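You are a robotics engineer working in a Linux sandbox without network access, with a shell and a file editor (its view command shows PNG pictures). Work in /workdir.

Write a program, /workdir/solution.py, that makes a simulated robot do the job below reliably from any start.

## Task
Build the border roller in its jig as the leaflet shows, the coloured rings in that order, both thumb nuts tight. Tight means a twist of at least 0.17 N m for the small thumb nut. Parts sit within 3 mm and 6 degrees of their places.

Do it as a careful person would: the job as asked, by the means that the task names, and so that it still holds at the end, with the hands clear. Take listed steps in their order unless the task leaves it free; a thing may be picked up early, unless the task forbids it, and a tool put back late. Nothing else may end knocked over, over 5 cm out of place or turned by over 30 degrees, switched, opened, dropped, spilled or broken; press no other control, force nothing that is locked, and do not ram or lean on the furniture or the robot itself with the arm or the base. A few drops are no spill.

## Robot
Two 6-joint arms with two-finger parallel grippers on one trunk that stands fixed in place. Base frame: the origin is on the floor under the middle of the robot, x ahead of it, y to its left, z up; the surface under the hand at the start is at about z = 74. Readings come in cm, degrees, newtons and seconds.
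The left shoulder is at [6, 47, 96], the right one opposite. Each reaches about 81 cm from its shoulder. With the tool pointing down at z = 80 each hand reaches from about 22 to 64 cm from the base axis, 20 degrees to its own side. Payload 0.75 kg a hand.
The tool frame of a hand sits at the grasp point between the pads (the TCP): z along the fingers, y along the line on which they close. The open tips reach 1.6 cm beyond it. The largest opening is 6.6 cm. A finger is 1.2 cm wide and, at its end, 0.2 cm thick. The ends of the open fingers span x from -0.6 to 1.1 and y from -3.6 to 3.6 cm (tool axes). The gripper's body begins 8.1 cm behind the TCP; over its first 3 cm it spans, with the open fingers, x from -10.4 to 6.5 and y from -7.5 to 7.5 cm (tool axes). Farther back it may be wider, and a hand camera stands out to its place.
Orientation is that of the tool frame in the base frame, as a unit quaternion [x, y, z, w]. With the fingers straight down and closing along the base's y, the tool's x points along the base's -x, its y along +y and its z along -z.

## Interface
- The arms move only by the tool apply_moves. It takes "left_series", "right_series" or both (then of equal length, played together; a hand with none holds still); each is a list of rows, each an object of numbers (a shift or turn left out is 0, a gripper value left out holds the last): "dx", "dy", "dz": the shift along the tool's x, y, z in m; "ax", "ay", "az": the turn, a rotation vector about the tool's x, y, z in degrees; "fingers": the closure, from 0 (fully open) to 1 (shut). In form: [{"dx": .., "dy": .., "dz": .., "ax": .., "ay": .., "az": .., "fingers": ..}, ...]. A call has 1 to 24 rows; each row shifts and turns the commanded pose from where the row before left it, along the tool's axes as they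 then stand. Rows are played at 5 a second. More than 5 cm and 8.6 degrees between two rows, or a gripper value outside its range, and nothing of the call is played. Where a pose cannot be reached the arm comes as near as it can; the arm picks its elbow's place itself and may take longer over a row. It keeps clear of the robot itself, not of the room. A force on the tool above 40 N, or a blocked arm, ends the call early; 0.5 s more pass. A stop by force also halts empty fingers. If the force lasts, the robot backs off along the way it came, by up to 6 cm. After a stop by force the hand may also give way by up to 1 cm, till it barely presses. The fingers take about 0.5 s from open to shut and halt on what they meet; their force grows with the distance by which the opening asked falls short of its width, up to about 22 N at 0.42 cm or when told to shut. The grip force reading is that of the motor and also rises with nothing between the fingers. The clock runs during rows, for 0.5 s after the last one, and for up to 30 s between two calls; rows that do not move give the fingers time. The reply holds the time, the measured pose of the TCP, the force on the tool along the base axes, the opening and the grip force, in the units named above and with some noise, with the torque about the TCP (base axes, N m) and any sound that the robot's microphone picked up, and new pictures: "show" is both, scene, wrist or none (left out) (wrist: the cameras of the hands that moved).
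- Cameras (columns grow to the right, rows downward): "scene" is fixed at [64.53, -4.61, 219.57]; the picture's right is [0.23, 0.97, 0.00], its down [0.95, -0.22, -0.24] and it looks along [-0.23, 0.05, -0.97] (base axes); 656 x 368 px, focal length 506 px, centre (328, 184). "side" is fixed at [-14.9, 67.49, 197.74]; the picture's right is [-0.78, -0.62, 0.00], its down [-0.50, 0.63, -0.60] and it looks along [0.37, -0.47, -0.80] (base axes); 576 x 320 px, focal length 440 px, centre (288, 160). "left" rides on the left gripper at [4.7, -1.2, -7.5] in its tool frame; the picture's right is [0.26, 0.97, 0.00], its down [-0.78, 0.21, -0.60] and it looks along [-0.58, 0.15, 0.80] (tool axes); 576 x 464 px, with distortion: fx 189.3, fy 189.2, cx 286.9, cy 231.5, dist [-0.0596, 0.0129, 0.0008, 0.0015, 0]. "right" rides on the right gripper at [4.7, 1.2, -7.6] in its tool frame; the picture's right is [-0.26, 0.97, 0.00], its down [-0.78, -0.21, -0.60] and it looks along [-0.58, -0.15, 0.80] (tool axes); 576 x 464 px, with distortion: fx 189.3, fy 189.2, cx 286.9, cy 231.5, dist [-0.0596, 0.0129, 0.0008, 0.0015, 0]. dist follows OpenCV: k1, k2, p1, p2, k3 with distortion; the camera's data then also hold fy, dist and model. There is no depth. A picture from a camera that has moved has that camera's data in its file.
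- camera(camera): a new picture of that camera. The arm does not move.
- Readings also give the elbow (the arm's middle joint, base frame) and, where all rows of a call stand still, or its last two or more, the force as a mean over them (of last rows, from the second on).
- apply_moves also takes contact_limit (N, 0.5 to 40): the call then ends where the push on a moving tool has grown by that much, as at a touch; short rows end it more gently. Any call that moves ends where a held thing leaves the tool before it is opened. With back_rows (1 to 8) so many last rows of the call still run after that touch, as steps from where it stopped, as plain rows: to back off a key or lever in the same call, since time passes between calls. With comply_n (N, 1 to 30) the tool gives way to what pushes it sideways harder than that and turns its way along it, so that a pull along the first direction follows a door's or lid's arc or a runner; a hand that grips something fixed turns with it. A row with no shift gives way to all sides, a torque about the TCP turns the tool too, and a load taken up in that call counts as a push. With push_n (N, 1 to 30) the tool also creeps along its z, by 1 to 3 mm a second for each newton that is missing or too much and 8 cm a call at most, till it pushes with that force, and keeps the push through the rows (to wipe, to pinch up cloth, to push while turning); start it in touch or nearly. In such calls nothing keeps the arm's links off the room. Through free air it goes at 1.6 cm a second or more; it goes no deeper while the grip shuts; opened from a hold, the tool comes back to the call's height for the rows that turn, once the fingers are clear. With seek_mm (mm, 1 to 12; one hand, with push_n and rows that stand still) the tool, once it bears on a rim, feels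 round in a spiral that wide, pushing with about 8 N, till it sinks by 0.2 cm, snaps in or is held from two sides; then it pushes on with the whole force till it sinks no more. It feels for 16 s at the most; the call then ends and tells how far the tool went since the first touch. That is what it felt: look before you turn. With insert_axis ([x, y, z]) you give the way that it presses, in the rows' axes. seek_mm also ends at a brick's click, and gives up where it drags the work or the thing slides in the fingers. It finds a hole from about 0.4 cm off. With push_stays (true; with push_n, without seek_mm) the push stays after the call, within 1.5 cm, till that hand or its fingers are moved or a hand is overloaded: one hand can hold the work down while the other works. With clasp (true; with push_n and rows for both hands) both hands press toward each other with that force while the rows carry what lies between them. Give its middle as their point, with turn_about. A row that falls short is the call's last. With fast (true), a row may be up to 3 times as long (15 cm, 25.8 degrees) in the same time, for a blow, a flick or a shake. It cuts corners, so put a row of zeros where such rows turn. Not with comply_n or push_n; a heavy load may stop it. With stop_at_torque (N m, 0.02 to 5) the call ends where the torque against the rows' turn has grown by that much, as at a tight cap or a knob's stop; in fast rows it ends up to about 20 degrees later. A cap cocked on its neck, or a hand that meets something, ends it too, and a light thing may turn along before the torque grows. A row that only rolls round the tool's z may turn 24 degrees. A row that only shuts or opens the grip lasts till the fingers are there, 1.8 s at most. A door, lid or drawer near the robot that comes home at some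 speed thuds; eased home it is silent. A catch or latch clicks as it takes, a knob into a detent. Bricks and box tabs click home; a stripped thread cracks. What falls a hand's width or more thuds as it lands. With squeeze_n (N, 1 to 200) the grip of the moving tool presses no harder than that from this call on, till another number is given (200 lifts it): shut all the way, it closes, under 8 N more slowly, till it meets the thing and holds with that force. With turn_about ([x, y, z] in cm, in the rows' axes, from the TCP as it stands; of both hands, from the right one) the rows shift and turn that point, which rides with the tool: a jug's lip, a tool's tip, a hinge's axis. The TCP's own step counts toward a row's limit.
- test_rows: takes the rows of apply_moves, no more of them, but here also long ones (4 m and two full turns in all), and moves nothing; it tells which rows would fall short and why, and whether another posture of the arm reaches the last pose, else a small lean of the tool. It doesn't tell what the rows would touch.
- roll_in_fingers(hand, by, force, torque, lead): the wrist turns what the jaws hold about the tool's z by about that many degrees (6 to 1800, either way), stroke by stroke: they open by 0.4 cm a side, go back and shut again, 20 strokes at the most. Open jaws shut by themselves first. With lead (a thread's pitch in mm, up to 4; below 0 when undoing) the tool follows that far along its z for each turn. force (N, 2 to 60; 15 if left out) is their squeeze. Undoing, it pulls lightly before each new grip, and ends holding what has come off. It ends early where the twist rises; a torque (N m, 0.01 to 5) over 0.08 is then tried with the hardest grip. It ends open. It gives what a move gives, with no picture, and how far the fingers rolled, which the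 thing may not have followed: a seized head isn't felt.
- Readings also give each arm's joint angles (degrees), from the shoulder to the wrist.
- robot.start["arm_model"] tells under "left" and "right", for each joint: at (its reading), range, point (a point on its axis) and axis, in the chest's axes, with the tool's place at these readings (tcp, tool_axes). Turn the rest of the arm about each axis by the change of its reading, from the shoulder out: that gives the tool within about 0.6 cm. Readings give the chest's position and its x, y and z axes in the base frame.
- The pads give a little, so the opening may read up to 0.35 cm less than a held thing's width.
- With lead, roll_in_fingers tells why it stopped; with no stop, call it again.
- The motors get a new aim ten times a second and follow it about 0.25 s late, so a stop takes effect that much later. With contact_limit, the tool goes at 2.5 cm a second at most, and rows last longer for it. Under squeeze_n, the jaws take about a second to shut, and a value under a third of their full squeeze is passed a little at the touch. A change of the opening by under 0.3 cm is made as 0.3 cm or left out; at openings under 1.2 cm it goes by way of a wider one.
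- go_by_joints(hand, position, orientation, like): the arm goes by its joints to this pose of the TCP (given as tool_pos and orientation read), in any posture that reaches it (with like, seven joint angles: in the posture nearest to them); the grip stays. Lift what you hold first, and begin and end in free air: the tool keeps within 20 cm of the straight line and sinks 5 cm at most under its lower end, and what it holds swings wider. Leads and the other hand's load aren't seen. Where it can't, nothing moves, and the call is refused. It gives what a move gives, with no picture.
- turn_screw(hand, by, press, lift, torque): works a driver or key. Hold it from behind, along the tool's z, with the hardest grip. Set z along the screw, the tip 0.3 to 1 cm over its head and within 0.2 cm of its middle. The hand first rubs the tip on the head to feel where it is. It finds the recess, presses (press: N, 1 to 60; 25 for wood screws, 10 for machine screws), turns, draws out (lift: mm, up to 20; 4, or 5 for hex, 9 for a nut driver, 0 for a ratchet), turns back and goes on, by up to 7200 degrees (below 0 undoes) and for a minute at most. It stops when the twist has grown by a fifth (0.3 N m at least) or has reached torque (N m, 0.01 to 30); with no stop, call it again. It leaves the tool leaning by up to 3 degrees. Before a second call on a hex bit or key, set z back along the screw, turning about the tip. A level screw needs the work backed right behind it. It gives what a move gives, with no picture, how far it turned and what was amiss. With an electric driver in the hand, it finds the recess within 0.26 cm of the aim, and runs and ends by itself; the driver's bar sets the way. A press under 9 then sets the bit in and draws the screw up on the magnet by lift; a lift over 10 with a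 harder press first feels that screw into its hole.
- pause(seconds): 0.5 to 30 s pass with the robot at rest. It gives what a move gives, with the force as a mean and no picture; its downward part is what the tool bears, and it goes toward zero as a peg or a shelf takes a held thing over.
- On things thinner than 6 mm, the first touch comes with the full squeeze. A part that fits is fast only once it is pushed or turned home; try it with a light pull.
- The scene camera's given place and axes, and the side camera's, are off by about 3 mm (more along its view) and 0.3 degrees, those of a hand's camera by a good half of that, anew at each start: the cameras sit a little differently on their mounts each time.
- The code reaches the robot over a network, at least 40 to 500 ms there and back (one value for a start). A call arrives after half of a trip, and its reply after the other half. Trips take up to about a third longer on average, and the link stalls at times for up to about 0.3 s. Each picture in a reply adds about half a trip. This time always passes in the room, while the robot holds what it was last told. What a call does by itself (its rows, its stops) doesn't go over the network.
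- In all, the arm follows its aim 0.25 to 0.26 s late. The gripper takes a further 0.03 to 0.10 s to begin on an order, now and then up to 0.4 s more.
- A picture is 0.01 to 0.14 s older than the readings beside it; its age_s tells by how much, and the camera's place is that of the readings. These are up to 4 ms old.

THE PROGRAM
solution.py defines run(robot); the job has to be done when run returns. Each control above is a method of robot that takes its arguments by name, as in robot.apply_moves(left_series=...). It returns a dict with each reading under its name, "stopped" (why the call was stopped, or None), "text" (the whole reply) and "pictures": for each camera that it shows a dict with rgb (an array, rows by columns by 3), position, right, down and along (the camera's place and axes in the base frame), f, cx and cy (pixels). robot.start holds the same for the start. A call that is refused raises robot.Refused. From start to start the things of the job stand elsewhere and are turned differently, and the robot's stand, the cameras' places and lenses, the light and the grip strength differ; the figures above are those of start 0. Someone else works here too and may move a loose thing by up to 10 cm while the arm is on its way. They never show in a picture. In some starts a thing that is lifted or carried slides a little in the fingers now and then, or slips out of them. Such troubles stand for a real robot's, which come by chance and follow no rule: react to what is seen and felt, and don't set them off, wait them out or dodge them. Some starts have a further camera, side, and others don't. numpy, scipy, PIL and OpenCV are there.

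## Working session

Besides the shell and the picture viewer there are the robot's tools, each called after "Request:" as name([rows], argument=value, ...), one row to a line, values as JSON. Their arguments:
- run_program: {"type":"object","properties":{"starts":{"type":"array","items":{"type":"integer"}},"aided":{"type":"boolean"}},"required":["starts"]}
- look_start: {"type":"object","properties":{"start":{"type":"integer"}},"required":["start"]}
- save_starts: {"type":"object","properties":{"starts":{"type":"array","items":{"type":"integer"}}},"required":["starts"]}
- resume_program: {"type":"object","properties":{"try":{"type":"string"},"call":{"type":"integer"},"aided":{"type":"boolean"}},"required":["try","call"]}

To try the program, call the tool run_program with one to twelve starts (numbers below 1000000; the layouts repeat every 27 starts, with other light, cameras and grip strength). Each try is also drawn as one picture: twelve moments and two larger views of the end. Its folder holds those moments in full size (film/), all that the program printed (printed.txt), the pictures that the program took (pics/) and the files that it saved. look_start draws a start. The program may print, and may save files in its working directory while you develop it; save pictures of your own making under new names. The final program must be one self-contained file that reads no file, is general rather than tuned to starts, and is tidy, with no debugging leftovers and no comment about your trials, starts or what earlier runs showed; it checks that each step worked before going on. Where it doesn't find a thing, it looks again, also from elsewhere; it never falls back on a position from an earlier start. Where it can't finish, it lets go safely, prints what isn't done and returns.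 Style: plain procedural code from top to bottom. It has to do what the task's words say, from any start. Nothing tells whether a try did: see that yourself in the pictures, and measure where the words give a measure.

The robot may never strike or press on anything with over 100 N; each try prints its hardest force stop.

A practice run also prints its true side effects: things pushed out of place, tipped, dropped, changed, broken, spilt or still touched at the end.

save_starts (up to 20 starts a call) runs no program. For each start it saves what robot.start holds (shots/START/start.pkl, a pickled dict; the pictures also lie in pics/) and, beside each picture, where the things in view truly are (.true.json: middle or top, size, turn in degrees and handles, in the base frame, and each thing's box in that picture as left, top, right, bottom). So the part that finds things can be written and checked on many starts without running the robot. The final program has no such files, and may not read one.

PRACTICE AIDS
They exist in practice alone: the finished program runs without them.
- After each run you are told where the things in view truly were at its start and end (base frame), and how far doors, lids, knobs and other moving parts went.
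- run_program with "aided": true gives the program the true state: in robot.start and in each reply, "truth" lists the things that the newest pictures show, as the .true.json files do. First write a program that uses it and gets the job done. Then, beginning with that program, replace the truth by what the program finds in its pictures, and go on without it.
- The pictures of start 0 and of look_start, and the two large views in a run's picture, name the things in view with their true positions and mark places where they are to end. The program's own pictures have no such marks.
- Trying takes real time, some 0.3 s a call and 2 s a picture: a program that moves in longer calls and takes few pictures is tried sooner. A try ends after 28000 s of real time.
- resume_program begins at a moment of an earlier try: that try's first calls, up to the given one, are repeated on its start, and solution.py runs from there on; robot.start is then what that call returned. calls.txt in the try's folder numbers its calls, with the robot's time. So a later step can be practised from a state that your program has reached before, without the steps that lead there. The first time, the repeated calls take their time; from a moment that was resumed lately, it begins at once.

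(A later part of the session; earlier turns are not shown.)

```bash
cd /workdir && cat src/c_see.py
```

```text
# ---------------------------------------------------------------- the things of the job

def wheel(radius, height, tone, count):
    shapes = [cylinder(radius, (0, height)), box((-1.03, 1.03), (-1.03, 1.03), (0, height), hole=True)]
    return {'shapes': shapes, 'radius': radius, 'height': height, 'hole': 1.3, 'width': 2 * radius,
            'period': 90, 'tone': tone, 'count': count}


def collar(radius, height, bore, tone):
    shapes = [cylinder(radius, (0, height)), cylinder(bore, (0, height), hole=True)]
    return {'shapes': shapes, 'radius': radius, 'height': height, 'hole': bore, 'width': 2 * radius,
            'period': 0, 'tone': tone, 'count': 2}


# A tone is the darkest and the brightest level, red over green, blue over green and the spread of these two,
# all as logarithms and measured against the wood of the board.
STEEL = (-0.7, 0.8, -0.12, 0.22, 0.10)
KINDS = {
    'bush': collar(1.1, 0.8, 0.525, (0.05, 1.5, -0.14, 0.23, 0.11)),
    'black ring': wheel(2.65, 0.8, (-2.2, -0.6, -0.12, 0.23, 0.12), 2),
    'red ring': wheel(2.6, 1.0, (-2.5, 0.0, 0.80, 0.10, 0.28), 2),
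    'yellow ring': wheel(2.6, 1.0, (-0.9, 0.8, 0.04, -0.75, 0.22), 2),
    'green ring': wheel(2.6, 1.6, (-2.0, 0.2, -0.58, -0.25, 0.20), 1),
    'core': {'shapes': [cylinder(2.2, (0, 0.5)), box((-1, 1), (-1, 1), (0.5, 8.5)), cylinder(0.525, (0, 8.5), hole=True)],
             'radius': 2.2, 'height': 0.5, 'hole': 0.0, 'width': 2.0, 'period': 90, 'tone': STEEL, 'count': 1},
    'end disc': wheel(2.2, 0.8, STEEL, 1),
    'side plate': {'shapes': [box((-1.5, 1.5), (-3.8, 3.8), (0, 0.6))]
                   + [cylinder(0.355, (0, 0.6), (0, y), hole=True) for y in (-2.37, 2.37)],
                   'radius': 1.7, 'height': 0.6, 'hole': 0.0, 'width': 3.0, 'period': 180,
                   'tone': (-1.8, 0.2, -0.55, 0.60, 0.17), 'count': 1},
    'nut': dict(collar(1.18, 1.4, 0.31, (-1.2, 1.0, 0.06, -0.50, 0.18)),
                shapes=[cylinder(1.18, (0.4, 1.4)), cylinder(0.6, (0, 0.4)), cylinder(0.31, (0, 1.4), hole=True)]),
}
FALLEN_TILTS = {'core': (20, 35, 55, 75, 98), 'nut': (90,), 'bush': (90,)}
TABLE = 74.0
# The board and its jig, from the middle of the board's top; the frame, from the foot of its axle.
BOARD_HALF = np.array([16.0, 40.0])
BOARD_THICK = 0.9
BOARD = [box((-16, 16), (-40, 40), (-BOARD_THICK, 0))]
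JIG = [box((-0.07, 1.96), (-3.6, 0.57), (0, 3.17)), box((5.04, 7.07), (-3.6, 0.57), (0, 3.17)),
       box((1.96, 5.04), (-3.6, -1.9), (0, 3.17)), box((1.32, 5.68), (5.78, 6.78), (0, 0.52))]
FRAME_IN_JIG = pose(p=(3.5, 4.2, 0.0))
PLATE_REST = 0.8
BASE = 0.58
SHOULDER = 10.8
THREAD_TOP = 13.1
STUD = (0, -4.75)
FRAME = [box((-1.49, 1.49), (-5.99, -3.52), (0, SHOULDER)), box((-1.49, 1.49), (-3.52, 1.5), (0, BASE)),
         cylinder(0.495, (BASE, SHOULDER)), cylinder(0.28, (SHOULDER, THREAD_TOP)), cylinder(0.28, (SHOULDER, THREAD_TOP), STUD)]
HANDLE = [box((-x, x), (-17, -6), (5.9 - z, 5.9 + z)) for x, z in ((1.15, 0.5), (0.5, 1.15))]


def resting(kind, xy, yaw, tipped=False):
    """Pose of a part that lies at a place: on the board, on the table, or tipped over the board's edge."""
    local = apply(inv(S['board']), [xy[0], xy[1], 0])[:2]
    k = int(np.argmax(np.abs(local) - BOARD_HALF))
    beyond, radius = abs(local[k]) - BOARD_HALF[k], KINDS[kind]['radius']
    R, z = rot(EZ, yaw), S['board'][2, 3] - BOARD_THICK * (beyond > 0)
    if tipped:
        slope = min(BOARD_THICK / (radius + max(beyond, 0.15)), 0.8)
        R = rot(np.cross(EZ, S['board'][:3, k] * np.sign(local[k])), np.degrees(np.arcsin(slope))) @ R
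        z = S['board'][2, 3] - BOARD_THICK + radius * slope
    return pose(R, (xy[0], xy[1], z))


def overhang(xy):
    return np.max(np.abs(apply(inv(S['board']), [xy[0], xy[1], 0])[:2]) - BOARD_HALF)


def heights_over_board(points):
    """How far points are above the board or, beside it, above the table."""
    local = apply(inv(S['board']), points)
    return local[:, 2] + BOARD_THICK * (np.abs(local[:, :2]) > BOARD_HALF + 0.1).any(1)


def fitted(kind=None):
    return [p for p in S['parts'] if p['state'] == 'fitted' and kind in (None, p['kind'])]


def loose(kind=None):
    return [p for p in S['parts'] if p['state'] == 'loose' and kind in (None, p['kind'])]


def unclaimed(T):
    return all(np.linalg.norm(p['T'][:2, 3] - T[:2, 3]) > 2 for p in loose())


def bodies(but=None):
    """Shapes and poses of everything on the board that may hide or hinder."""
    return ([(JIG, S['jig']), (FRAME + HANDLE, S['frame'])]
            + [(KINDS[p['kind']]['shapes'], p['T']) for p in loose() + fitted() if p is not but])


# ---------------------------------------------------------------- fitting shapes to pictures

def nudged(T, step):
    return pose(rot(step[3:], 1) @ T[:3, :3], T[:3, 3] + step[:3])


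def between(A, B):
    return np.r_[B[:3, 3] - A[:3, 3], rotvec(B[:3, :3] @ A[:3, :3].T)]


def slopes(view, points, uv, normals, centre):
    """Pixels by which edge points move along their normals as their body shifts and turns about a centre."""
    slope = np.stack([((project(view, points + 0.01 * e) - uv) * normals).sum(1) / 0.01 for e in np.eye(3)], 1)
    return np.c_[slope, np.radians(np.cross(points - centre, slope))]


def edges_of(view, shapes, T, others):
    back = inv(view['T'])
    near = [(s, back @ at) for s, at in others if s is not shapes]
    points, uv, normals = visible_edges(view, shapes, back @ T, near)
    return apply(T, points), uv, normals


def edge_misfits(view, shapes, T, others, reach):
    points, uv, normals = edges_of(view, shapes, T, others)
    if len(uv) < 4:
        return np.zeros((0, 6)), np.zeros(0), np.zeros(0)
    return (slopes(view, points, uv, normals, T[:3, 3]),) + find_edges(view, uv, normals, reach)


def robust_step(J, offset, weight, gone, spread, reach):
    """The step that best closes the offsets, with outliers played down and a pull back to the first guess."""
    step = np.zeros(J.shape[1])
    for scale in (1.0, 0.6, 0.4, 0.25, 0.25, 0.25):
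        w = 2 * weight / (1 + ((offset - J @ step) / (scale * reach)) ** 2)
        step = np.linalg.solve(J.T * w @ J + np.diag(1 / spread ** 2), J.T @ (w * offset) - gone / spread ** 2)
    return step


def fit(views, shapes, T, spread, others=(), reaches=(4, 3, 2, 2), guess=None):
    """Pose of a body fitted to its edges, and the share of those edges that were found."""
    guess, match = T if guess is None else guess, 0.0
    for reach in reaches:
        J, offset, weight = map(np.concatenate, zip(*[edge_misfits(view, shapes, T, others, reach) for view in views]))
        step = robust_step(J, offset, weight, between(guess, T), np.array(spread, float), reach)
        T = nudged(T, step)
        match = (weight * np.exp(-0.5 * ((offset - J @ step) / 0.6) ** 2)).sum() / (len(weight) + 8)
    return T, match


def shift_scores(view, shapes, T, steps, others):
    """How many of a body's edge points each of many small steps lays on edges of a picture, and out of how many."""
    points, uv, normals = edges_of(view, shapes, T, others)
    if not len(uv):
        return np.zeros(len(steps)), 0
    moves = steps @ slopes(view, points, uv, normals, T[:3, 3]).T
    offsets, strength = contrast_profiles(view, uv, normals, int(np.clip(np.abs(moves).max(), 4, 25)) + 1)
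    merit = strength / (strength + 12)
    merit = merit - merit.mean(1, keepdims=True)
    at = np.clip(np.rint((moves - offsets[0]) * 2).astype(int), 0, len(offsets) - 1)
    return merit[np.arange(len(uv)), at].sum(1), len(uv)


def best_shift(views, shapes, starts, steps, others=()):
    """The pose, out of some starts and many small steps from each, that lays a body best on the pictures' edges."""
    best = (-1.0, None)
    for T in starts:
        total, count = map(sum, zip(*[shift_scores(view, shapes, T, steps, others) for view in views]))
        best = max(best, (total.max() / (count + 8), nudged(T, steps[np.argmax(total)])), key=lambda b: b[0])
    return best[1]


def shifts(reach, step, heights=(0,)):
    span = np.arange(-reach, reach + step / 2, step)
    return np.array([(x, y, z, 0, 0, 0) for x in span for y in span for z in heights], float)


def weakest_match(view, shapes, T, others):
    """The share of a body's edges that is found at a pose, among those that run in the worst direction for it."""
    _, uv, normals = edges_of(view, shapes, T, others)
    if len(uv) < 4:
        return 0.0
    offset, weight = find_edges(view, uv, normals, 2)
    facing = np.cos(np.arctan2(normals[:, 1], normals[:, 0]) - np.arange(6)[:, None] * np.pi / 6) ** 4
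    return (facing @ (weight * np.exp(-0.5 * (offset / 0.8) ** 2)) / (facing.sum(1) + 2)).min()


def balanced(views, shapes, T, match, others):
    """A fitted pose and its match, marked down where the edges that were found all run one way."""
    return T, min(match, 1.6 * np.mean([weakest_match(view, shapes, T, others) for view in views]))


def fit_loose(views, kind, xy, others, reach=0.6):
    """Pose of a loose part that lies near a place, however it is turned, and how well it matches."""
    info, beyond, fits = KINDS[kind], overhang(xy), []
    for tipped in [False] + [True] * bool(-0.6 < beyond < info['radius']):
        starts = [resting(kind, xy, yaw, tipped) for yaw in np.arange(0, max(info['period'], 1), 10)]
        heights = (0, BOARD_THICK * np.sign(beyond)) if abs(beyond) < 0.6 and not tipped else (0,)
        if kind == 'side plate':
            heights = (0, PLATE_REST)
        T = best_shift(views, info['shapes'], starts, shifts(reach, 0.1, heights), others)
        tilt = 4.0 if tipped else 0.3
        found = fit(views, info['shapes'], T, (0.5, 0.5, 0.15, tilt, tilt, 10), others, (3, 2, 2))
        fits.append(balanced(views, info['shapes'], *found, others) if kind == 'core' else found)
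    return max(fits, key=lambda f: f[1] + 0.2 * f[0][2, 2])


def edge_maps(view):
    """How much each pixel stands out as an edge, for eight directions of the edge's normal."""
    grey = view['img'].mean(-1, keepdims=True)
    gx, gy = [cv2.Sobel(2 * view['img'] - grey, cv2.CV_32F, dx, 1 - dx) / 8 for dx in (1, 0)]
    steps = np.array([np.linalg.norm(gx * np.cos(a) + gy * np.sin(a), axis=-1) for a in np.arange(8) * np.pi / 8], np.float32)
    merits = steps / (steps + np.roll(steps, 4, 0) + 12)
    return np.array([cv2.GaussianBlur(merit, (0, 0), 0.8) - cv2.GaussianBlur(merit, (0, 0), 4) for merit in merits])


def sweep_scores(view, maps, shapes, T, steps, others):
    """Like shift_scores, but coarser and for long level steps."""
    points, uv, normals = edges_of(view, shapes, T, others)
    moves = np.stack([(project(view, points + 0.1 * e) - uv) / 0.1 for e in (EX, EY)])
    at = np.clip(np.rint(uv + np.tensordot(steps[:, :2], moves, 1)).astype(int), 0, np.array(maps.shape[:0:-1]) - 1)
    turn = np.rint(np.arctan2(normals[:, 1], normals[:, 0]) * 8 / np.pi).astype(int) % 8
    return maps[turn, at[..., 1], at[..., 0]].sum(1), len(uv)


def middle_of(kind, T):
    return apply(T, max(shape['centre'][2] + shape['half'][2] for shape in KINDS[kind]['shapes']) / 2 * EZ)


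def fallen(T):
    return T[2, 2] < 0.6


def lying(kind, xy, heading, tilt):
    """Pose of a part that has fallen toward a heading and has its middle at a place."""
    T = pose(rot(EZ, heading) @ rot(EY, tilt))
    T = shifted(T, np.r_[xy, 0] - middle_of(kind, T))
    return shifted(T, -heights_over_board(apply(T, outline(KINDS[kind]['shapes'], np.zeros(3), 0.5)[0])).min() * EZ)


def fit_fallen(views, kind, xy, others, known=()):
    """Pose of a part that lies on its side or leans on something near a place, and how well it matches."""
    shapes, long, maps, found = KINDS[kind]['shapes'], kind == 'core', [edge_maps(view) for view in views], []
    steps = shifts(3.6, 0.2) if long else shifts(1.2, 0.1)
    guesses = [lying(kind, xy, heading, tilt) for tilt in FALLEN_TILTS.get(kind, (25, 90)) for heading in range(0, 360, 10)]
    for T in [*known] + guesses:
        total, count = map(sum, zip(*[sweep_scores(view, m, shapes, T, steps, others) for view, m in zip(views, maps)]))
        found.append((total.max() / (count + 20), shifted(T, steps[np.argmax(total), :3])))
    starts = [*known] + [T for _, T in sorted(found, key=lambda f: -f[0])[:10]]
    fits = [balanced(views, shapes, *fit(views, shapes, T, (0.5, 0.5, 0.2, 6, 6, 8), others), others) for T in starts]
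    return max(fits, key=lambda f: f[1] + 0.02 * sum(f[0][:3, 2] @ T[:3, 2] for T in known))


# ---------------------------------------------------------------- finding things by their colour

def sample(view, points):
    """Logarithms of the colours at points, and which of the points the camera sees past its fingers."""
    c = apply(inv(view['T']), points.reshape(-1, 3))
    seen = in_picture(view, c, 1)
    seen[seen] = ~behind_fingers(view, c[seen])
    uv = to_pixels(view, c).reshape(points.shape[:2] + (2,)).astype(np.float32)
    return np.log(cv2.remap(view['img'], uv[..., 0], uv[..., 1], cv2.INTER_LINEAR) + 3), seen.reshape(points.shape[:2])


def lattice(T, half, step):
    x, y = np.meshgrid(np.arange(-half[0], half[0] + 1e-6, step), np.arange(-half[1], half[1] + 1e-6, step), indexing='ij')
    return apply(T, np.stack([x, y, 0 * x], -1))


def wood_colour(view):
    colour, seen = sample(view, lattice(S['board'], BOARD_HALF - 2, 1.0))
    colour = colour[seen] if seen.any() else colour.reshape(-1, 3)
    return np.median(colour[colour[:, 0] >= np.percentile(colour[:, 0], 40)], 0)


def likeness(colour, tone):
    dark, bright, red, blue, spread = tone
    level = colour[..., 1]
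    hue = ((colour[..., 0] - level - red) ** 2 + (colour[..., 2] - level - blue) ** 2) / spread ** 2
    return np.exp(-0.5 * (hue + ((level - np.clip(level, dark, bright)) / 0.15) ** 2))


def find_board(view):
    """Pose of the board: the rectangle of its size that is warmest in colour against its surroundings."""
    step, band = 0.4, 4
    inner = np.ones(np.rint(2 * BOARD_HALF / step).astype(int), np.float32)
    inner[band:-band, band:-band] = 0
    pattern = np.pad(inner, band, constant_values=-inner.sum() / (2 * band * (sum(inner.shape) + 2 * band)))
    best = (0, None)
    for yaw in np.arange(-30, 30.1, 0.5):
        points = lattice(pose(rot(EZ, yaw), (46, 0, TABLE + BOARD_THICK)), (40, 70), step)
        colour, seen = sample(view, points)
        warmth = seen * np.clip((np.exp(colour[..., 0]) - np.exp(colour[..., 2])) / 45, 0, 1)
        score = cv2.matchTemplate(warmth.astype(np.float32), pattern, cv2.TM_CCORR) / inner.sum()
        i, j = np.unravel_index(np.argmax(score), score.shape)
        if score[i, j] > best[0]:
            best = (score[i, j], pose(rot(EZ, yaw), (points[i, j] + points[i + len(pattern) - 1, j + pattern.shape[1] - 1]) / 2))
    return best[1] if best[0] > 0.25 else None


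def colour_spots(views, kind, margin=13):
    """Places on the board or within a margin of it, best first, where the pictures show a patch of a part's colour and size."""
    info, step = KINDS[kind], 0.25
    points = lattice(S['board'], BOARD_HALF + margin, step)
    off_board = (np.abs(apply(inv(S['board']), points)[..., :2]) > BOARD_HALF + 0.5).any(-1)
    points[..., 2] += 0.8 * info['height'] + PLATE_REST * (kind == 'side plate') - BOARD_THICK * off_board
    r = np.linalg.norm(lattice(np.eye(4), (5.5, 5.5), step), axis=-1)
    gap = 4.0 if kind == 'side plate' else info['radius'] + 0.45
    inside = ((r > info['hole']) & (r < info['radius'] - 0.1)).astype(np.float32)
    around = ((r > gap) & (r < gap + 0.9)).astype(np.float32)
    total, count = 0, 1e-3
    for view in views:
        colour, seen = sample(view, points)
        eye = view['T'][:3, 3]
        stack = [cylinder(2.7, (0, max(p['seat'][2, 3] for p in fitted()) + 1))] if fitted('core') else []
        seen[seen] = ~blocked(FRAME + HANDLE + stack, apply(inv(S['frame']), points[seen]), apply(inv(S['frame']), eye), 0.25)
        like, seen = (likeness(colour - wood_colour(view), info['tone']) * seen).astype(np.float32), seen.astype(np.float32)
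        means = [cv2.filter2D(like, -1, k) / (cv2.filter2D(seen, -1, k) + 1) for k in (inside, around)]
        ray = eye - points
        sharpness = np.minimum(view['K'][0, 0] * ray[..., 2] / (ray ** 2).sum(-1) / 5, 1.5) * unit(ray)[..., 2]
        weight = sharpness ** 2 * np.clip(cv2.filter2D(seen, -1, inside / inside.sum()) * 2 - 1, 0, 1)
        total, count = total + weight * (means[0] - means[1]), count + weight
    score, spots = total / (count + 0.05), []
    score[(np.abs(apply(inv(S['frame']), points)[..., :2] - (0, -2.2)) < (2.5, 5)).all(-1)] = 0
    while len(spots) < 7 and score.max() > 0.1:
        at = points.reshape(-1, 3)[np.argmax(score)]
        spots.append((at[:2], score.max()))
        score[np.linalg.norm(points - at, axis=-1) < gap + 1] = 0
    return spots


def closest_views(views, xy):
    at = np.r_[xy, S['board'][2, 3]]
    return sorted((v for v in views if sample(v, at[None, None])[1][0, 0]), key=lambda v: np.linalg.norm(v['T'][:3, 3] - at))[:3]


def find_parts(views, kind, others):
    """Poses of the likely parts of a kind with their merit, judged by colour and by edges."""
    found = []
    for xy, colour in colour_spots(views, kind):
        if closest_views(views, xy):
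            T, match = fit_loose(closest_views(views, xy), kind, xy, others, 1.5 if kind in ('core', 'side plate') else 0.6)
            found.append((T, np.sqrt(colour) * match))
    return found


def find_fallen(views, kind, place):
    """The likeliest pose of a part that has fallen over on the board or close to it, with its merit."""
    spots = [xy for xy, _ in colour_spots(views, kind, 3.5)]
    spots += list(lattice(pose(p=place), (7, 7), 7).reshape(-1, 3)[:, :2]) * (kind == 'core')
    spots = [xy for xy in spots if overhang(xy) < 7 and closest_views(views, xy)]
    fits = [fit_fallen(closest_views(views, xy), kind, xy, bodies()) for xy in spots]
    return max((f for f in fits if overhang(f[0][:2, 3]) < 4 and unclaimed(f[0])), key=lambda f: f[1], default=(None, 0.0))


def colour_match(view, kind, T, others):
    """How well the top of a part at a pose shows the part's colour."""
    info = KINDS[kind]
    points = lattice(pose(p=info['height'] * EZ), (3, 3), 0.12).reshape(-1, 3)
    r = np.linalg.norm(points[:, :2], axis=1)
    points = apply(T, points[(r > info['hole'] + 0.2) & (r < info['radius'] - 0.15)])
    colour, seen = sample(view, points[None])
    for shapes, at in others:
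        seen &= ~blocked(shapes, apply(inv(at), points), apply(inv(at), view['T'][:3, 3]), 0.05)
    return (likeness(colour - wood_colour(view), info['tone']) * seen).sum() / (seen.sum() + 1)
```

```bash
cd /workdir && cat src/d_arm.py src/e_move.py
```

```text
# ---------------------------------------------------------------- the arms' errors

# Joint offsets (6), bending of shoulder, elbow and wrist (3), shift and turn of the arm's stand (6) and of its camera (6).
ERROR_SPREAD = np.array([2.5] * 6 + [0.3] * 3 + [1.0, 1.0, 0.6, 0.4, 0.4, 0.6] + [0.15] * 3 + [0.25] * 3)
FINGER_PROFILE = [(-0.3, 1.75, 0.4), (1.0, 1.75, 0.4), (3.2, -5.2, 2.5), (3.2, -8, 2.5), (-1.3, -8, 2.5), (-1.3, -5.8, 2.5)]
FINGER = np.array([(x, y, z) for x, z, thick in FINGER_PROFILE for y in (-0.1, thick)])
# The rail of the fingers, the camera, the motor, the wrist, and the box on the hand's back.
HAND_BODY = [ConvexHull(corners(*ranges)) for ranges in [
    ((-2.3, 2.3), (-7.6, 7.6), (-10.6, -7.9)), ((2.3, 6.7), (-2.6, 2.6), (-10, -7.5)), ((-4, 3.2), (-2.2, 2.2), (-14, -9)),
    ((-3.8, 3.8), (-3.8, 3.8), (-23, -13.5)), ((-12.6, -4), (-3.6, 3.6), (-15.2, -10.2))]]
HAND_CORNERS = np.concatenate([piece.points for piece in HAND_BODY])
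TRUNK_EDGE = np.array([10.0, 81.3])


def levers(hand, q):
    """How far elbow, wrist and tool stand out from the shoulder."""
    elbow, wrist, T = links(hand, q)
    out = unit((wrist - shoulder(hand)) * [1, 1, 0])
    return (np.array([elbow, wrist, T[:3, 3]]) - shoulder(hand)) @ out


def bending(hand, q, errors):
    elbow, wrist, tool = levers(hand, q)
    bends = errors[6:9] * [wrist - 45, wrist - elbow - 25, tool - wrist] / 10
    return errors[:6] + np.array([0, bends[0], bends[1], 0, bends[2], 0])


def stand(hand, errors):
    R = rot(errors[12:15], 1)
    return pose(R, shoulder(hand) + errors[9:12] - R @ shoulder(hand))


def tool_pose(hand, q=None, errors=None):
    """Where the tool truly is at the joint readings q."""
    q = S[hand]['q'] if q is None else q
    errors = S[hand]['errors'] if errors is None else errors
    return stand(hand, errors) @ fk(hand, q + bending(hand, q, errors))


def trunk_room(hand, q):
    """How much farther a hand keeps from the trunk's upper front edge than the robot insists on."""
    beyond = apply(fk(hand, q), HAND_CORNERS)[:, [0, 2]] - TRUNK_EDGE
    return np.linalg.norm(np.maximum(beyond, 0), axis=1).min() - 8.0


def joints_for(hand, T):
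    """Joint readings at which the tool truly has a pose, or None out of reach."""
    errors = S[hand]['errors']
    true = ik(hand, inv(stand(hand, errors)) @ T)
    if true is None:
        return None
    q = true - bending(hand, true - errors[:6], errors)
    q = true - bending(hand, q, errors)
    return q if np.all(q > JOINT_LOW) and np.all(np.maximum(q, true) < JOINT_HIGH) and trunk_room(hand, q) > 0 else None


def eye_pose(view, errors):
    return tool_pose(view['hand'], view['q'], errors) @ nudged(view['mount'], errors[15:])


def hand_view(hand, reply):
    picture, q = reply['pictures'][hand], read_joints(hand, reply)
    view = make_view(picture, None)
    view.update(hand=hand, q=q, mount=inv(fk(hand, q)) @ camera_pose(picture), width=reply[hand + '_width'])
    view['T'] = eye_pose(view, S[hand]['errors'])
    back = inv(view['T']) @ tool_pose(hand, q)
    view['fingers'] = [ConvexHull(apply(back, (FINGER + [0, view['width'] / 2, 0]) * [1, s, 1])).equations for s in (1, -1)]
    return view


def rim_misfits(view, reach):
    """Offsets of the board's outline, found from afar as the step from wood to something else."""
    loop = BOARD_HALF * [[1, 1], [-1, 1], [-1, -1], [1, -1], [1, 1]]
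    flat = np.concatenate([np.linspace(a, b, int(np.linalg.norm(b - a)))[1:-1] for a, b in zip(loop, loop[1:])])
    outward = np.c_[np.sign(flat) * (np.abs(flat) >= BOARD_HALF), np.zeros(len(flat))]
    points = apply(S['board'], np.c_[flat, np.zeros(len(flat))])
    seen = sample(view, points[None])[1][0] & (np.linalg.norm(points - view['T'][:3, 3], axis=1) < 60)
    if seen.sum() < 4:
        return np.zeros((0, 6)), np.zeros(0), np.zeros(0)
    points, outward = points[seen], outward[seen] @ S['board'][:3, :3].T
    uv = project(view, points)
    normals = unit(project(view, points + 0.01 * np.cross(EZ, outward)) - uv)[:, ::-1] * [1, -1]
    normals *= np.sign(((project(view, points + 0.01 * outward) - uv) * normals).sum(1))[:, None]
    offsets = np.arange(-reach - 5, reach + 6)
    at = (uv[:, None] + offsets[None, :, None] * normals[:, None]).astype(np.float32)
    colour = np.log(cv2.remap(view['img'], at[..., 0], at[..., 1], cv2.INTER_LINEAR) + 3) - wood_colour(view)
    wood = likeness(colour, (-1.2, 0.5, 0, 0, 0.12))
    other = (1 - wood) * (colour[..., 1] > -1.3)
    step = np.stack([wood[:, k - 5:k].mean(1) * other[:, k + 1:k + 6].mean(1) for k in range(5, len(offsets) - 5)], 1)
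    return slopes(view, points, uv, normals, S['board'][:3, 3]), offsets[5 + np.argmax(step, 1)], step.max(1) ** 2


def calibrate(hand, views, things, reaches):
    """Fits the arm's errors, and the poses of things (shapes, pose, spread), to its camera's pictures."""
    count = len(ERROR_SPREAD)
    poses = [T for _, T, _ in things]
    spread = np.concatenate([ERROR_SPREAD] + [s for _, _, s in things] + [[0.05] * 3 + [0.12] * 3] * len(views))
    slack = np.zeros((len(views), 6))
    match = 0.0
    for reach in reaches:
        errors, rows = S[hand]['errors'], []
        for k, view in enumerate(views):
            eye = eye_pose(view, errors)
            view['T'] = nudged(eye, slack[k])
            lever = np.stack([between(eye, eye_pose(view, errors + 0.01 * e)) / 0.01 for e in np.eye(count)], 1)
            others = [(shapes, T) for (shapes, _, _), T in zip(things, poses)] + [(HANDLE, S['frame'])]
            seen = [(None, S['board'], rim_misfits(view, reach))] if not things else [
                (i, T, edge_misfits(view, things[i][0], T, others, reach)) for i, T in enumerate(poses)
                if np.linalg.norm(T[:3, 3] - eye[:3, 3]) < 45 or things[i][0] is BOARD]
            for i, T, (J, offset, weight) in seen:
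                by_eye = -np.c_[J[:, :3], J[:, 3:] + np.radians(np.cross(T[:3, 3] - eye[:3, 3], J[:, :3]))]
                row = np.zeros((len(J), len(spread)))
                row[:, :count] = by_eye @ lever
                row[:, count + 6 * (len(things) + k):][:, :6] = by_eye
                if i is not None:
                    row[:, count + 6 * i:][:, :6] = J
                rows.append((row, offset, weight))
        J, offset, weight = map(np.concatenate, zip(*rows))
        gone = np.concatenate([errors] + [between(first, T) for (_, first, _), T in zip(things, poses)] + list(slack))
        step = robust_step(J, offset, weight / max(1, reach / 3) ** 2, gone, spread, reach)
        S[hand]['errors'] = errors + step[:count]
        poses = [nudged(T, s) for T, s in zip(poses, step[count:].reshape(-1, 6))]
        slack += step[count:].reshape(-1, 6)[len(things):]
        match = (weight * (np.abs(offset - J @ step) < 0.4 * reach)).sum() / (weight.sum() + 10)
    for k, view in enumerate(views):
        view['T'] = nudged(eye_pose(view, S[hand]['errors']), slack[k])
    return poses, match


# ---------------------------------------------------------------- moving

FULL_OPENING = 6.59


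class Trouble(Exception):
    """A step did not go as planned."""


def lag(hand, q, way):
    """How far the joints come to rest off their aims, by sag and friction, after moving each way."""
    load = levers(hand, q) @ [1.05, 1.16, 0.34] / 30
    sag = np.array([0, 0.5 + 0.22 * load, 0.4, 0, 0.12, 0])
    play = np.array([0.06, 0.27 * load, 0.33, 0.15, 0.18, 0.15])
    return sag - way * play + S[hand]['learnt'][0] + way * S[hand]['learnt'][1]


def note(reply):
    for hand in SIDE:
        if hand + '_joint angles' in reply:
            S[hand].update(q=read_joints(hand, reply), width=reply[hand + '_width'], twist=reply[hand + '_wrist_torque'][2])
    return reply


def take_aim(hand):
    """Sets the arm's commanded pose to where it rests, which makes that pose known and ends any push."""
    arm = S[hand]
    arm.update(aim=arm['q'] - lag(hand, arm['q'], 0), way=np.zeros(6))
    T = fk(hand, arm['aim'])
    try:
        note(S['robot'].go_by_joints(hand=hand, position=T[:3, 3].tolist(), like=np.insert(arm['aim'], 2, 0).tolist(),
                                     orientation=Rotation.from_matrix(T[:3, :3]).as_quat().tolist()))
    except S['robot'].Refused:
        arm['aim'] = arm['q']


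def holds(hand, kind):
    return -0.55 < S[hand]['width'] - KINDS[kind]['width'] < 0.35


def rows_between(hand, start, end):
    """Rows that take the commanded pose from one joint aim to another, each short enough to be played."""
    step = inv(fk(hand, start)) @ fk(hand, end)
    shift, turn = step[:3, 3], rotvec(step[:3, :3])
    if np.linalg.norm(shift) > 4.8 or np.linalg.norm(turn) > 8.3 or np.abs(end - start).max() > 25:
        return rows_between(hand, start, (start + end) / 2) + rows_between(hand, (start + end) / 2, end)
    return [dict(zip(('dx', 'dy', 'dz', 'ax', 'ay', 'az'), np.r_[shift / 100, turn].round(8).tolist()))]


def send(hand, aims, opening=None, show=False, **options):
    """Plays joint aims, one to a row; the fingers get their new opening with the first."""
    arm = S[hand]
    rows = [row for start, end in zip([arm['aim']] + aims, aims) for row in rows_between(hand, start, end)]
    arm['aim'] = aims[-1]
    if opening is not None:
        rows[0]['fingers'] = float(np.clip(1 - opening / FULL_OPENING, 0, 1))
        arm['shut'] = opening == 0
    while rows:
        batch, rows = rows[:24], rows[24:]
        pictures = {'show': 'wrist'} if show and not rows else {}
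        try:
            reply = note(S['robot'].apply_moves(**{hand + '_series': batch}, **pictures, **options))
            fault = 'it fell short' if 'out of reach' in reply['text'] else not options and reply['stopped']
        except S['robot'].Refused as refusal:
            fault = refusal
        if fault or options:
            take_aim(hand)
        if arm['part'] and not holds(hand, arm['part']['kind']):
            raise Trouble('the %s has slipped in the %s hand' % (arm['part']['kind'], hand))
        if fault:
            raise Trouble('the %s arm did not get there: %s' % (hand, fault))
    return reply


def aims_for(hand, path):
    """Aims that take the joints through the readings of a path, with their sag and friction allowed for."""
    arm = S[hand]
    aim, at, way, aims = arm['aim'], arm['q'], arm['way'], []
    for k, q in enumerate(path):
        ahead = path[min(k + 2, len(path) - 1)]
        going = np.where(np.abs(ahead - at) > [0.04, 0.05, 0.05, 0.15, 0.15, 0.15], np.sign(ahead - at), 0)
        turned = np.where(going != 0, going, way)
        if k == 0 and np.any(turned[:3] != way[:3]):
            aims.append(np.where(turned != way, aim + 0.8 * (at - lag(hand, at, turned) - aim), aim))
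        aim, at, way = np.where(going != 0, q - lag(hand, q, turned), aim), np.where(going != 0, q, at), turned
        aims.append(aim)
    arm['way'] = way
    return aims


def follow(hand, path, opening=None, show=False):
    """Takes the joints along a path and learns from where they came to rest."""
    arm = S[hand]
    if any(q is None for q in path):
        raise Trouble('a pose is beyond the reach of the %s arm' % hand)
    moved, aims = np.abs(np.array(path) - arm['q']).max(0) > 0.25, aims_for(hand, path)
    reply = send(hand, aims + aims[-1:] * (2 if show else 0), opening, show)
    if not arm['touching']:
        miss = np.clip(arm['q'] - arm['aim'] - lag(hand, arm['q'], arm['way']), -1, 1) * moved
        arm['learnt'] += np.array([0.2 * miss, 0.12 * miss * arm['way']])
    return hand_view(hand, reply) if show else None


def eased(count):
    """Shares of a way, row by row, that start and end gently."""
    t = np.arange(1, count + 1) / count
    return 0.35 * t + 0.65 * t * t * (3 - 2 * t)


def line(hand, A, B, pace):
    """Joint readings along the straight line between two tool poses, None where it leaves the reach."""
    step = between(A, B)
    count = int(max(np.linalg.norm(step[:3]) / pace, np.linalg.norm(step[3:]) / 5)) + 1
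    return [joints_for(hand, nudged(A, step * share)) for share in eased(count)]


def arc(hand, a, b):
    """Joint readings along the even swing of all joints from a to b."""
    length = np.linalg.norm(fk(hand, a)[:3, 3] - fk(hand, b)[:3, 3])
    return [a + (b - a) * share for share in eased(int(max(length / 2.8, np.abs(b - a).max() / 6)) + 1)]


def glide(hand, T, pace=1.2, show=False):
    return follow(hand, line(hand, tool_pose(hand), T, pace), show=show)


def lift(hand, height, pace=1.2, show=False):
    """Raises the tool by a height, or as far as the arm reaches."""
    path = line(hand, tool_pose(hand), shifted(tool_pose(hand), height * EZ), pace)
    return follow(hand, list(takewhile(lambda q: q is not None, path)) or [S[hand]['q']], show=show)


def trim(hand, shift, share=1.0):
    """Shifts the tool by a little with the three big joints, whose steps are the finest."""
    q, p = S[hand]['q'], tool_pose(hand)[:3, 3]
    J = np.stack([(tool_pose(hand, q + 0.01 * e)[:3, 3] - p) / 0.01 for e in np.eye(6)[:3]], 1)
    return q + share * np.r_[np.linalg.solve(J.T @ J + 0.003 * np.eye(3), J.T @ shift), 0, 0, 0]


def settle(hand, T, within, tries=4):
    """Corrects the tool's pose by the readings till it is within a distance of T."""
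    for _ in range(tries):
        miss = between(tool_pose(hand), T)
        if np.linalg.norm(miss[3:]) > 1.2:
            glide(hand, T)
        elif np.linalg.norm(miss[:3]) > within:
            follow(hand, [trim(hand, miss[:3], 0.8)])
        else:
            break


def look(hand):
    return hand_view(hand, send(hand, [S[hand]['aim']], show=True))


def set_fingers(hand, opening):
    send(hand, [S[hand]['aim']] * 2, opening)


# ---------------------------------------------------------------- keeping clear

def hand_pieces(opening):
    """The fingers and the body of a hand as convex hulls in the tool's axes."""
    profile = [(-0.2, 1.6, 0.3), (0.8, 1.6, 0.3), (3.2, -4.4, 2.3), (2.4, -8, 2.3), (-2.4, -8, 2.3), (-3, -4.4, 2.3)]
    finger = np.array([(x, opening / 2 + y, z) for x, z, thick in profile for y in (0, thick)])
    return [ConvexHull(finger), ConvexHull(finger * [1, -1, 1])] + HAND_BODY


def load_piece(part, grip):
    """The hull of a held part in the tool's axes."""
    return ConvexHull(apply(grip, outline(KINDS[part['kind']]['shapes'], np.zeros(3), 1.5)[0]))


def obstacles(but=None):
    """Points on everything that stands on the board, on its rim, and on the leaflet and the tub behind it."""
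    wall = [(20.5 + 0.27 * z * (y > -36), y, z) for y in np.arange(-60, 45, 2.0) for z in np.arange(2, 30 if y > -36 else 13, 2.0)]
    top = lattice(pose(p=(-0.15 if but and overhang(but['T'][:2, 3]) > 0 else -0.55) * EZ), BOARD_HALF, 0.5)
    things = [apply(T, outline(shapes, np.array([-30.0, 0, 0]), 0.6)[0]) for shapes, T in bodies(but)]
    return np.concatenate(things + [apply(S['board'], np.r_[wall, top[0], top[-1], top[:, 0], top[:, -1]])])


def clearance(pieces, T, points):
    """About how far the pieces of a hand at the pose T keep from some points."""
    local = apply(inv(T), points[np.linalg.norm(points - T[:3, 3], axis=1) < 22])
    if not len(local):
        return 9.0
    return min((local @ p.equations[:, :3].T + p.equations[:, 3]).max(1).min() for p in pieces)


def height_over_board(pieces, T):
    """How far the lowest corner of some pieces keeps above the board or the table."""
    return heights_over_board(apply(T, np.concatenate([p.points for p in pieces]))).min()


def raised(hand, T, level, back):
    """A tool pose brought up to a level and drawn back toward the shoulder, unless it is that high already."""
    if T[2, 3] >= level:
        return T
    return shifted(T, (level - T[2, 3]) * EZ + back * unit((shoulder(hand) - T[:3, 3]) * [1, 1, 0]))


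def travel(hand, T, opening=None, show=False):
    """Goes to a pose in free air by the lowest way that keeps clear of everything."""
    arm = S[hand]
    pieces = hand_pieces(max(arm['width'], opening or 0)) + ([load_piece(arm['part'], arm['grip'])] if arm['part'] else [])
    points, here = obstacles(), tool_pose(hand)

    def room(P):
        return min(clearance(pieces, P, points), height_over_board(pieces, P) + 0.5)
    best = (-9, None)
    near = np.linalg.norm((T - here)[:2, 3]) < 5
    for level in S['board'][2, 3] + np.array([0] * int(near) + [8] * (not loose('core')) + [13, 16, 19, 21, 24, 27]):
        for back in (0, 5):
            tops = [raised(hand, P, level, back) for P in (here, T)]
            up, down = line(hand, here, tops[0], 2.2), line(hand, tops[1], T, 2.0)
            over = joints_for(hand, tops[1])
            if any(q is None for q in up + down + [over]):
                continue
            across = arc(hand, up[-1], over)
            ends = [min(room(P), 2.0) for P in (here, T)]
            spare = min([min(room(tool_pose(hand, q)) - 2.0, trunk_room(hand, q)) for q in across[1:-1]]
                        + [room(tool_pose(hand, q)) - end + 0.3 for path, end in zip((up, down), ends) for q in path])
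            if spare > best[0]:
                best = (spare, up * (len(up) > 1) + across + down * (len(down) > 1))
            break
        if best[0] >= 0:
            break
    if best[0] < -1.2:
        raise Trouble('no clear way for the %s arm' % hand)
    return follow(hand, best[1], opening, show)
```

```bash
cd /workdir && cat src/f_survey.py src/g_work.py
```

```text
# ---------------------------------------------------------------- looking round

# Places over the board (x, y toward the hand's own side) from which a hand looks, with its heading and lean.
LOOKOUTS = [(-12, 30, -15, 0), (-1, 28, -40, 25), (-2, 21, -80, 10), (-13, 14, -10, 0), (-4, 10, -15, 25),
            (-9, 3, -65, 15), (0, 6, -50, 30)]
MORE_LOOKOUTS = [(-8, 34, 10, 10), (-14, 22, -45, 5), (-6, 16, -100, 15), (4, 34, -10, 20), (3, 18, -20, 30), (-18, 6, -30, 0)]


def park(hand):
    """Takes a hand to its own side, where it hides nothing and is not in the other's way."""
    T = pose(leaning(-15 * SIDE[hand], 10), (33, 52 * SIDE[hand], 101))
    if 'frame' in S:
        travel(hand, T)
    else:
        follow(hand, arc(hand, S[hand]['q'], joints_for(hand, T)))


def parked(hand):
    return abs(tool_pose(hand)[1, 3]) > 45


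def use(hand):
    """Sends the other hand out of the way before this one works."""
    other = 'left' if hand == 'right' else 'right'
    if not parked(other):
        park(other)


def locate_board():
    """Parks both hands and gives the board's pose from the scene camera or, failing that, from the side."""
    for hand in SIDE:
        park(hand)
    for camera in 2 * [name for name in ('scene', 'side') if name in S['robot'].start['pictures']]:
        picture = S['robot'].camera(camera=camera)['pictures'][camera]
        T = find_board(make_view(picture, camera_pose(picture)))
        if T is not None:
            return T
    raise Trouble('the board is not to be seen')


def lookout(hand, x, y, heading, lean):
    """A pose high over a place of the board, leaning as much more as the reach needs."""
    side = SIDE[hand]
    for more in range(0, 45, 5):
        T = S['board'] @ pose(leaning(heading * side, lean + more), (x, y * side, 21.5))
        q = joints_for(hand, T)
        if q is not None and q[2] > 40:
            return T
    return None


def look_round(hand, places):
    use(hand)
    poses = [lookout(hand, *place) for place in places]
    return [travel(hand, T, FULL_OPENING, show=True) for T in poses if T is not None]


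def learn_arm(hand):
    """Pictures of the board from several postures, with the arm's errors fitted to the board's outline in them."""
    views = look_round(hand, LOOKOUTS)
    for _ in range(2):
        if calibrate(hand, views, [], (30, 20, 10, 5, 3))[1] > 0.7:
            return views
        views += look_round(hand, MORE_LOOKOUTS)
        S[hand]['errors'] = np.zeros(len(ERROR_SPREAD))
    raise Trouble('the %s hand does not make out the board' % hand)


def missing(kind):
    return sum(p['kind'] == kind for p in S['parts']) < KINDS[kind]['count']


def list_parts(views):
    """Adds the parts that are not known yet, the surest first, and tells whether all are known now."""
    found = [(merit, kind, T) for kind in filter(missing, KINDS) for T, merit in find_parts(views, kind, bodies())]
    for merit, kind, T in sorted(found, key=lambda f: -f[0]):
        if merit > 0.22 and missing(kind) and unclaimed(T):
            S['parts'].append({'kind': kind, 'T': T, 'state': 'loose'})
    return not any(map(missing, KINDS))


def search(place):
    """Looks round a place, then over the whole table and at last for parts that have fallen over, till all are known again."""
    hand = 'left' if place[1] > S['board'][1, 3] + 2 else 'right'
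    side, views = SIDE[hand], []
    for heading in azimuth(hand, place) + np.array([0, -50, 50]):
        x, y, _ = apply(inv(S['board']), place) - 10 * rot(EZ, heading) @ EX
        views += look_round(hand, [(x, side * y, side * heading, 0)])
        if views and list_parts(views):
            return
    for places in (LOOKOUTS, MORE_LOOKOUTS):
        for hand in sorted(SIDE, key=lambda h: -SIDE[h] * side):
            views += look_round(hand, places)
            if list_parts(views):
                return
    for kind in filter(missing, KINDS):
        T, match = find_fallen(views, kind, place)
        if match > 0.33:
            S['parts'].append({'kind': kind, 'T': T, 'state': 'loose'})


def survey():
    """Finds the board, the errors of both arms and the parts."""
    for hand in SIDE:
        take_aim(hand)
    S['board'] = locate_board()
    S.update(jig=S['board'], frame=S['board'] @ FRAME_IN_JIG @ pose(rot(EX, 1.4), 0.14 * EZ))
    views = {hand: learn_arm(hand) for hand in ('right', 'left')}
    if not list_parts(views['left'] + views['right']):
        S['lost_at'] = S['board'][:3, 3]
    for hand in ('right', 'left'):
        things = [(BOARD, S['board'], [1e-3] * 6), (JIG, S['board'], [1e-3] * 6), (FRAME, S['frame'], [0.1, 0.1, 0.1, 1, 1, 1])]
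        things += [(KINDS[p['kind']]['shapes'], p['T'], [0.2, 0.2, 0.03, 0.2, 0.2, 3]) for p in S['parts']]
        poses = calibrate(hand, views[hand], things, (3, 2))[0]
        S['frame'] = poses[2]
        for part, T in zip(S['parts'], poses[3:]):
            part['T'] = T


# ---------------------------------------------------------------- measuring the work in the jig

ORDER = ['bush', 'core', 'black ring', 'red ring', 'yellow ring', 'green ring', 'yellow ring', 'red ring', 'black ring',
         'end disc', 'bush', 'side plate', 'nut', 'nut']
PIVOT = pose(p=(0, -5.5, 1.0))
CORE_FOOT = BASE + KINDS['bush']['height']
CORE_TOP = CORE_FOOT + 8.5
NUT_TIGHT = SHOULDER + KINDS['side plate']['height']
NUT_LOOSE = NUT_TIGHT + 0.6


def keyed(kind):
    """Whether a part has the square hole that goes on the core."""
    return KINDS[kind]['period'] == 90 and kind != 'core'


def free_turn(kind):
    """The steps in which a part may be turned in its place; 0 where any turn will do."""
    return KINDS[kind]['period'] * (kind != 'core')


def next_seat(kind):
    """Where the next part belongs, in the frame's axes."""
    if kind == 'side plate':
        return pose(p=(0, STUD[1] / 2, SHOULDER))
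    if kind == 'nut':
        return pose(p=(0, 0 if fitted('nut') else STUD[1], NUT_LOOSE))
    level = BASE + sum(KINDS[p['kind']]['height'] for p in fitted())
    return fitted('core')[0]['seat'] @ pose(p=(level - CORE_FOOT) * EZ) if keyed(kind) else pose(p=level * EZ)


def catch_levels(kind):
    """The heights in the frame of the edges that a part may catch on."""
    return [CORE_TOP] if keyed(kind) else [THREAD_TOP] + [SHOULDER] * (kind in ('bush', 'core'))


def over_seat(part):
    """Whether a part that is not fitted yet is on the axle or the stud that it goes on."""
    return np.linalg.norm((inv(S['frame']) @ part['T'] - next_seat(part['kind']))[:2, 3]) < 1.2


def on_axle(kind):
    return [part for part in loose(kind) if over_seat(part)]


def move_frame(T):
    S['frame'] = squared(T)
    for part in fitted():
        part['T'] = S['frame'] @ part['seat']


def move_core(seat):
    """Puts the core, with the rings on it, at a pose in the frame."""
    change = seat @ inv(fitted('core')[0]['seat'])
    for part in fitted():
        if KINDS[part['kind']]['period'] == 90:
            part['seat'] = squared(change @ part['seat'])
    move_frame(S['frame'])


def move_board(T):
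    """Puts the board, with the loose parts on it, at a new pose."""
    change = T @ inv(S['board'])
    for part in loose():
        if overhang(part['T'][:2, 3]) < 0:
            part['T'] = change @ part['T']
    S['board'] = T


def placed(parts):
    return [(KINDS[p['kind']]['shapes'], p['T']) for p in parts]


def fit_work(view, others):
    """Fits the jig, the frame in it and the core on the frame, each within its play, and tells how well they match."""
    cores = fitted('core')
    spread = np.array([0.4, 0.4, 0.1, 0.08, 0.08, 0.4] + [0.04, 0.08, 0.015, 0.15 if cores else 0.6, 0.15, 1.5]
                      + [0.012, 0.012, 0.005, 0.1, 0.1, 20] * len(cores))
    for core in cores:
        starts = [core['T'] @ pose(rot(EZ, turn)) for turn in range(-15, 16, 3)]
        T = best_shift([view], KINDS['core']['shapes'], starts, shifts(0.2, 0.1), bodies() + others)
        move_core(inv(S['frame']) @ like_before(core['T'], T, 0))
    for reach in (6, 4, 3, 2, 2):
        stages = [([(JIG, S['jig'])], S['jig']), ([(FRAME, S['frame'])] + placed(fitted('side plate')), S['frame'] @ PIVOT)]
        stages += [(placed(p for p in fitted() if KINDS[p['kind']]['period'] == 90), core['T']) for core in cores]
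        guesses = [S['board'], S['jig'] @ FRAME_IN_JIG @ PIVOT @ pose(rot(EX, 0.0 if cores else 1.2))]
        guesses += [like_before(S['frame'] @ pose(p=CORE_FOOT * EZ), core['T'], 0) for core in cores]
        rows = []
        for k, (things, _) in enumerate(stages):
            for shapes, T in things:
                J, offset, weight = edge_misfits(view, shapes, T, bodies() + others, reach)
                blocks = [np.c_[J[:, :3], J[:, 3:] + np.radians(np.cross((T - at)[:3, 3], J[:, :3]))] * (i <= k)
                          for i, (_, at) in enumerate(stages)]
                rows.append((np.hstack(blocks), offset, weight, np.full(len(J), 0.3 if shapes[0]['half'][0] > 2.5 else 1.0)))
        J, offset, weight, share = map(np.concatenate, zip(*rows))
        gone = np.concatenate([between(guess, at) for guess, (_, at) in zip(guesses, stages)])
        step = robust_step(J, offset, weight * share, gone, spread, reach)
        moves = [nudged(at, s) @ inv(at) for (_, at), s in zip(stages, step.reshape(-1, 6))]
        for core in cores:
            move_core(inv(S['frame']) @ moves[2] @ core['T'])
        S['jig'] = moves[0] @ S['jig']
        move_frame(moves[0] @ moves[1] @ S['frame'])
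    return (weight * share * np.exp(-0.5 * ((offset - J @ step) / 0.6) ** 2)).sum() / (share.sum() + 8)


def see_held(hand, view, others=()):
    """Measures how the part sits in the fingers, also after it has slid in them."""
    arm, tool = S[hand], tool_pose(hand, view['q'])
    shapes, before, spread = KINDS[arm['part']['kind']]['shapes'], tool @ arm['grip'], (0.15, 0.15, 0.15, 2, 2, 2)
    T, match = fit([view], shapes, before, spread, others)
    if match < 0.6:
        starts = [tool @ pose(rot(EY, tilt), 1.2 * EZ) @ pose(p=-1.2 * EZ) @ arm['grip'] for tilt in range(-30, 31, 5)]
        steps = shifts(1.0, 0.1)[:, :2] @ np.c_[tool[:3, [0, 2]].T, np.zeros((2, 3))]
        slid, better = fit([view], shapes, best_shift([view], shapes, starts, steps, others), spread, others)
        T, match = (slid, better) if better > match + 0.1 else (T, match)
    change = between(arm['grip'], inv(tool) @ T)
    steady = np.linalg.norm(change[:3]) < 0.1 and np.linalg.norm(change[3:]) < 2
    arm['grip'] = nudged(arm['grip'], change * (0.4 if steady else 1.0))
    arm['part']['T'] = tool @ arm['grip']
    return match


def see_work(hand, view):
    """Measures the held part and the work in the jig in one picture, and searches wider where the work has moved."""
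    arm = S[hand]
    if arm['part']:
        see_held(hand, view, bodies())
    held = placed([arm['part']] if arm['part'] else [])
    jig, frame, cores = S['jig'], S['frame'], [core['seat'] for core in fitted('core')]

    def fit_from(shift):
        S['jig'] = shifted(jig, shift)
        move_frame(shifted(frame, shift))
        for seat in cores:
            move_core(seat)
        return fit_work(view, held)
    steps, things = shifts(1.5, 0.1), [(JIG, jig), (FRAME, frame)] + placed(fitted())
    scores = sum(shift_scores(view, shapes, T, steps, bodies() + held)[0] for shapes, T in things)
    starts = [np.zeros(3), steps[np.argmax(scores), :3]]
    matches = [fit_from(shift) for shift in starts[:1 + (np.linalg.norm(starts[1]) > 0.15)]]
    if len(matches) > 1 and matches[1] < matches[0] + 0.02:
        fit_from(starts[0])
    if max(matches) < 0.25:
        S['astray'] = True
        raise Trouble('the frame is not where it was')
    slid = (S['jig'] - S['board'])[:3, 3] * [1, 1, 0]
    if np.linalg.norm(slid) > 0.5:
        move_board(shifted(S['board'], slid))
    return max(matches)


def fit_upright(view, part, starts, steps):
    """Pose and match of a part that stands near one of some poses on the frame."""
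    shapes, others = KINDS[part['kind']]['shapes'], bodies(part)
    return fit([view], shapes, best_shift([view], shapes, starts, steps, others), (0.05, 0.05, 0.2, 0.5, 0.5, 3), others, (3, 2, 2))


def find_on_axle(part, view):
    """Pose and match of a part that is on its seat, stuck above it or caught on an edge."""
    kind = part['kind']
    seat = like_before(S['frame'] @ next_seat(kind), part['T'], free_turn(kind))
    room = catch_levels(kind)[-1] - next_seat(kind)[2, 3]
    upward = shifts(0, 1, np.arange(-0.3, 0.31, 0.05))
    T, match = fit_upright(view, part, [seat], upward)
    stuck = fit_upright(view, part, [seat @ pose(p=h * EZ) for h in np.arange(0.6, room + 0.3, 0.6)], upward)
    caught = fit_upright(view, part, [seat @ pose(rot(EZ, turn), room * EZ) for turn in range(-40, 41, 10)], shifts(0.4, 0.1))
    higher = max(stuck, caught, key=lambda f: f[1])
    return higher if higher[1] > match + 0.1 else (T, match)


def find_board_again():
    """Finds the board anew, with all that stands on it."""
    T = locate_board()
    move_board(T)
    S.update(jig=T, astray=False)
    move_frame(T @ FRAME_IN_JIG)
```

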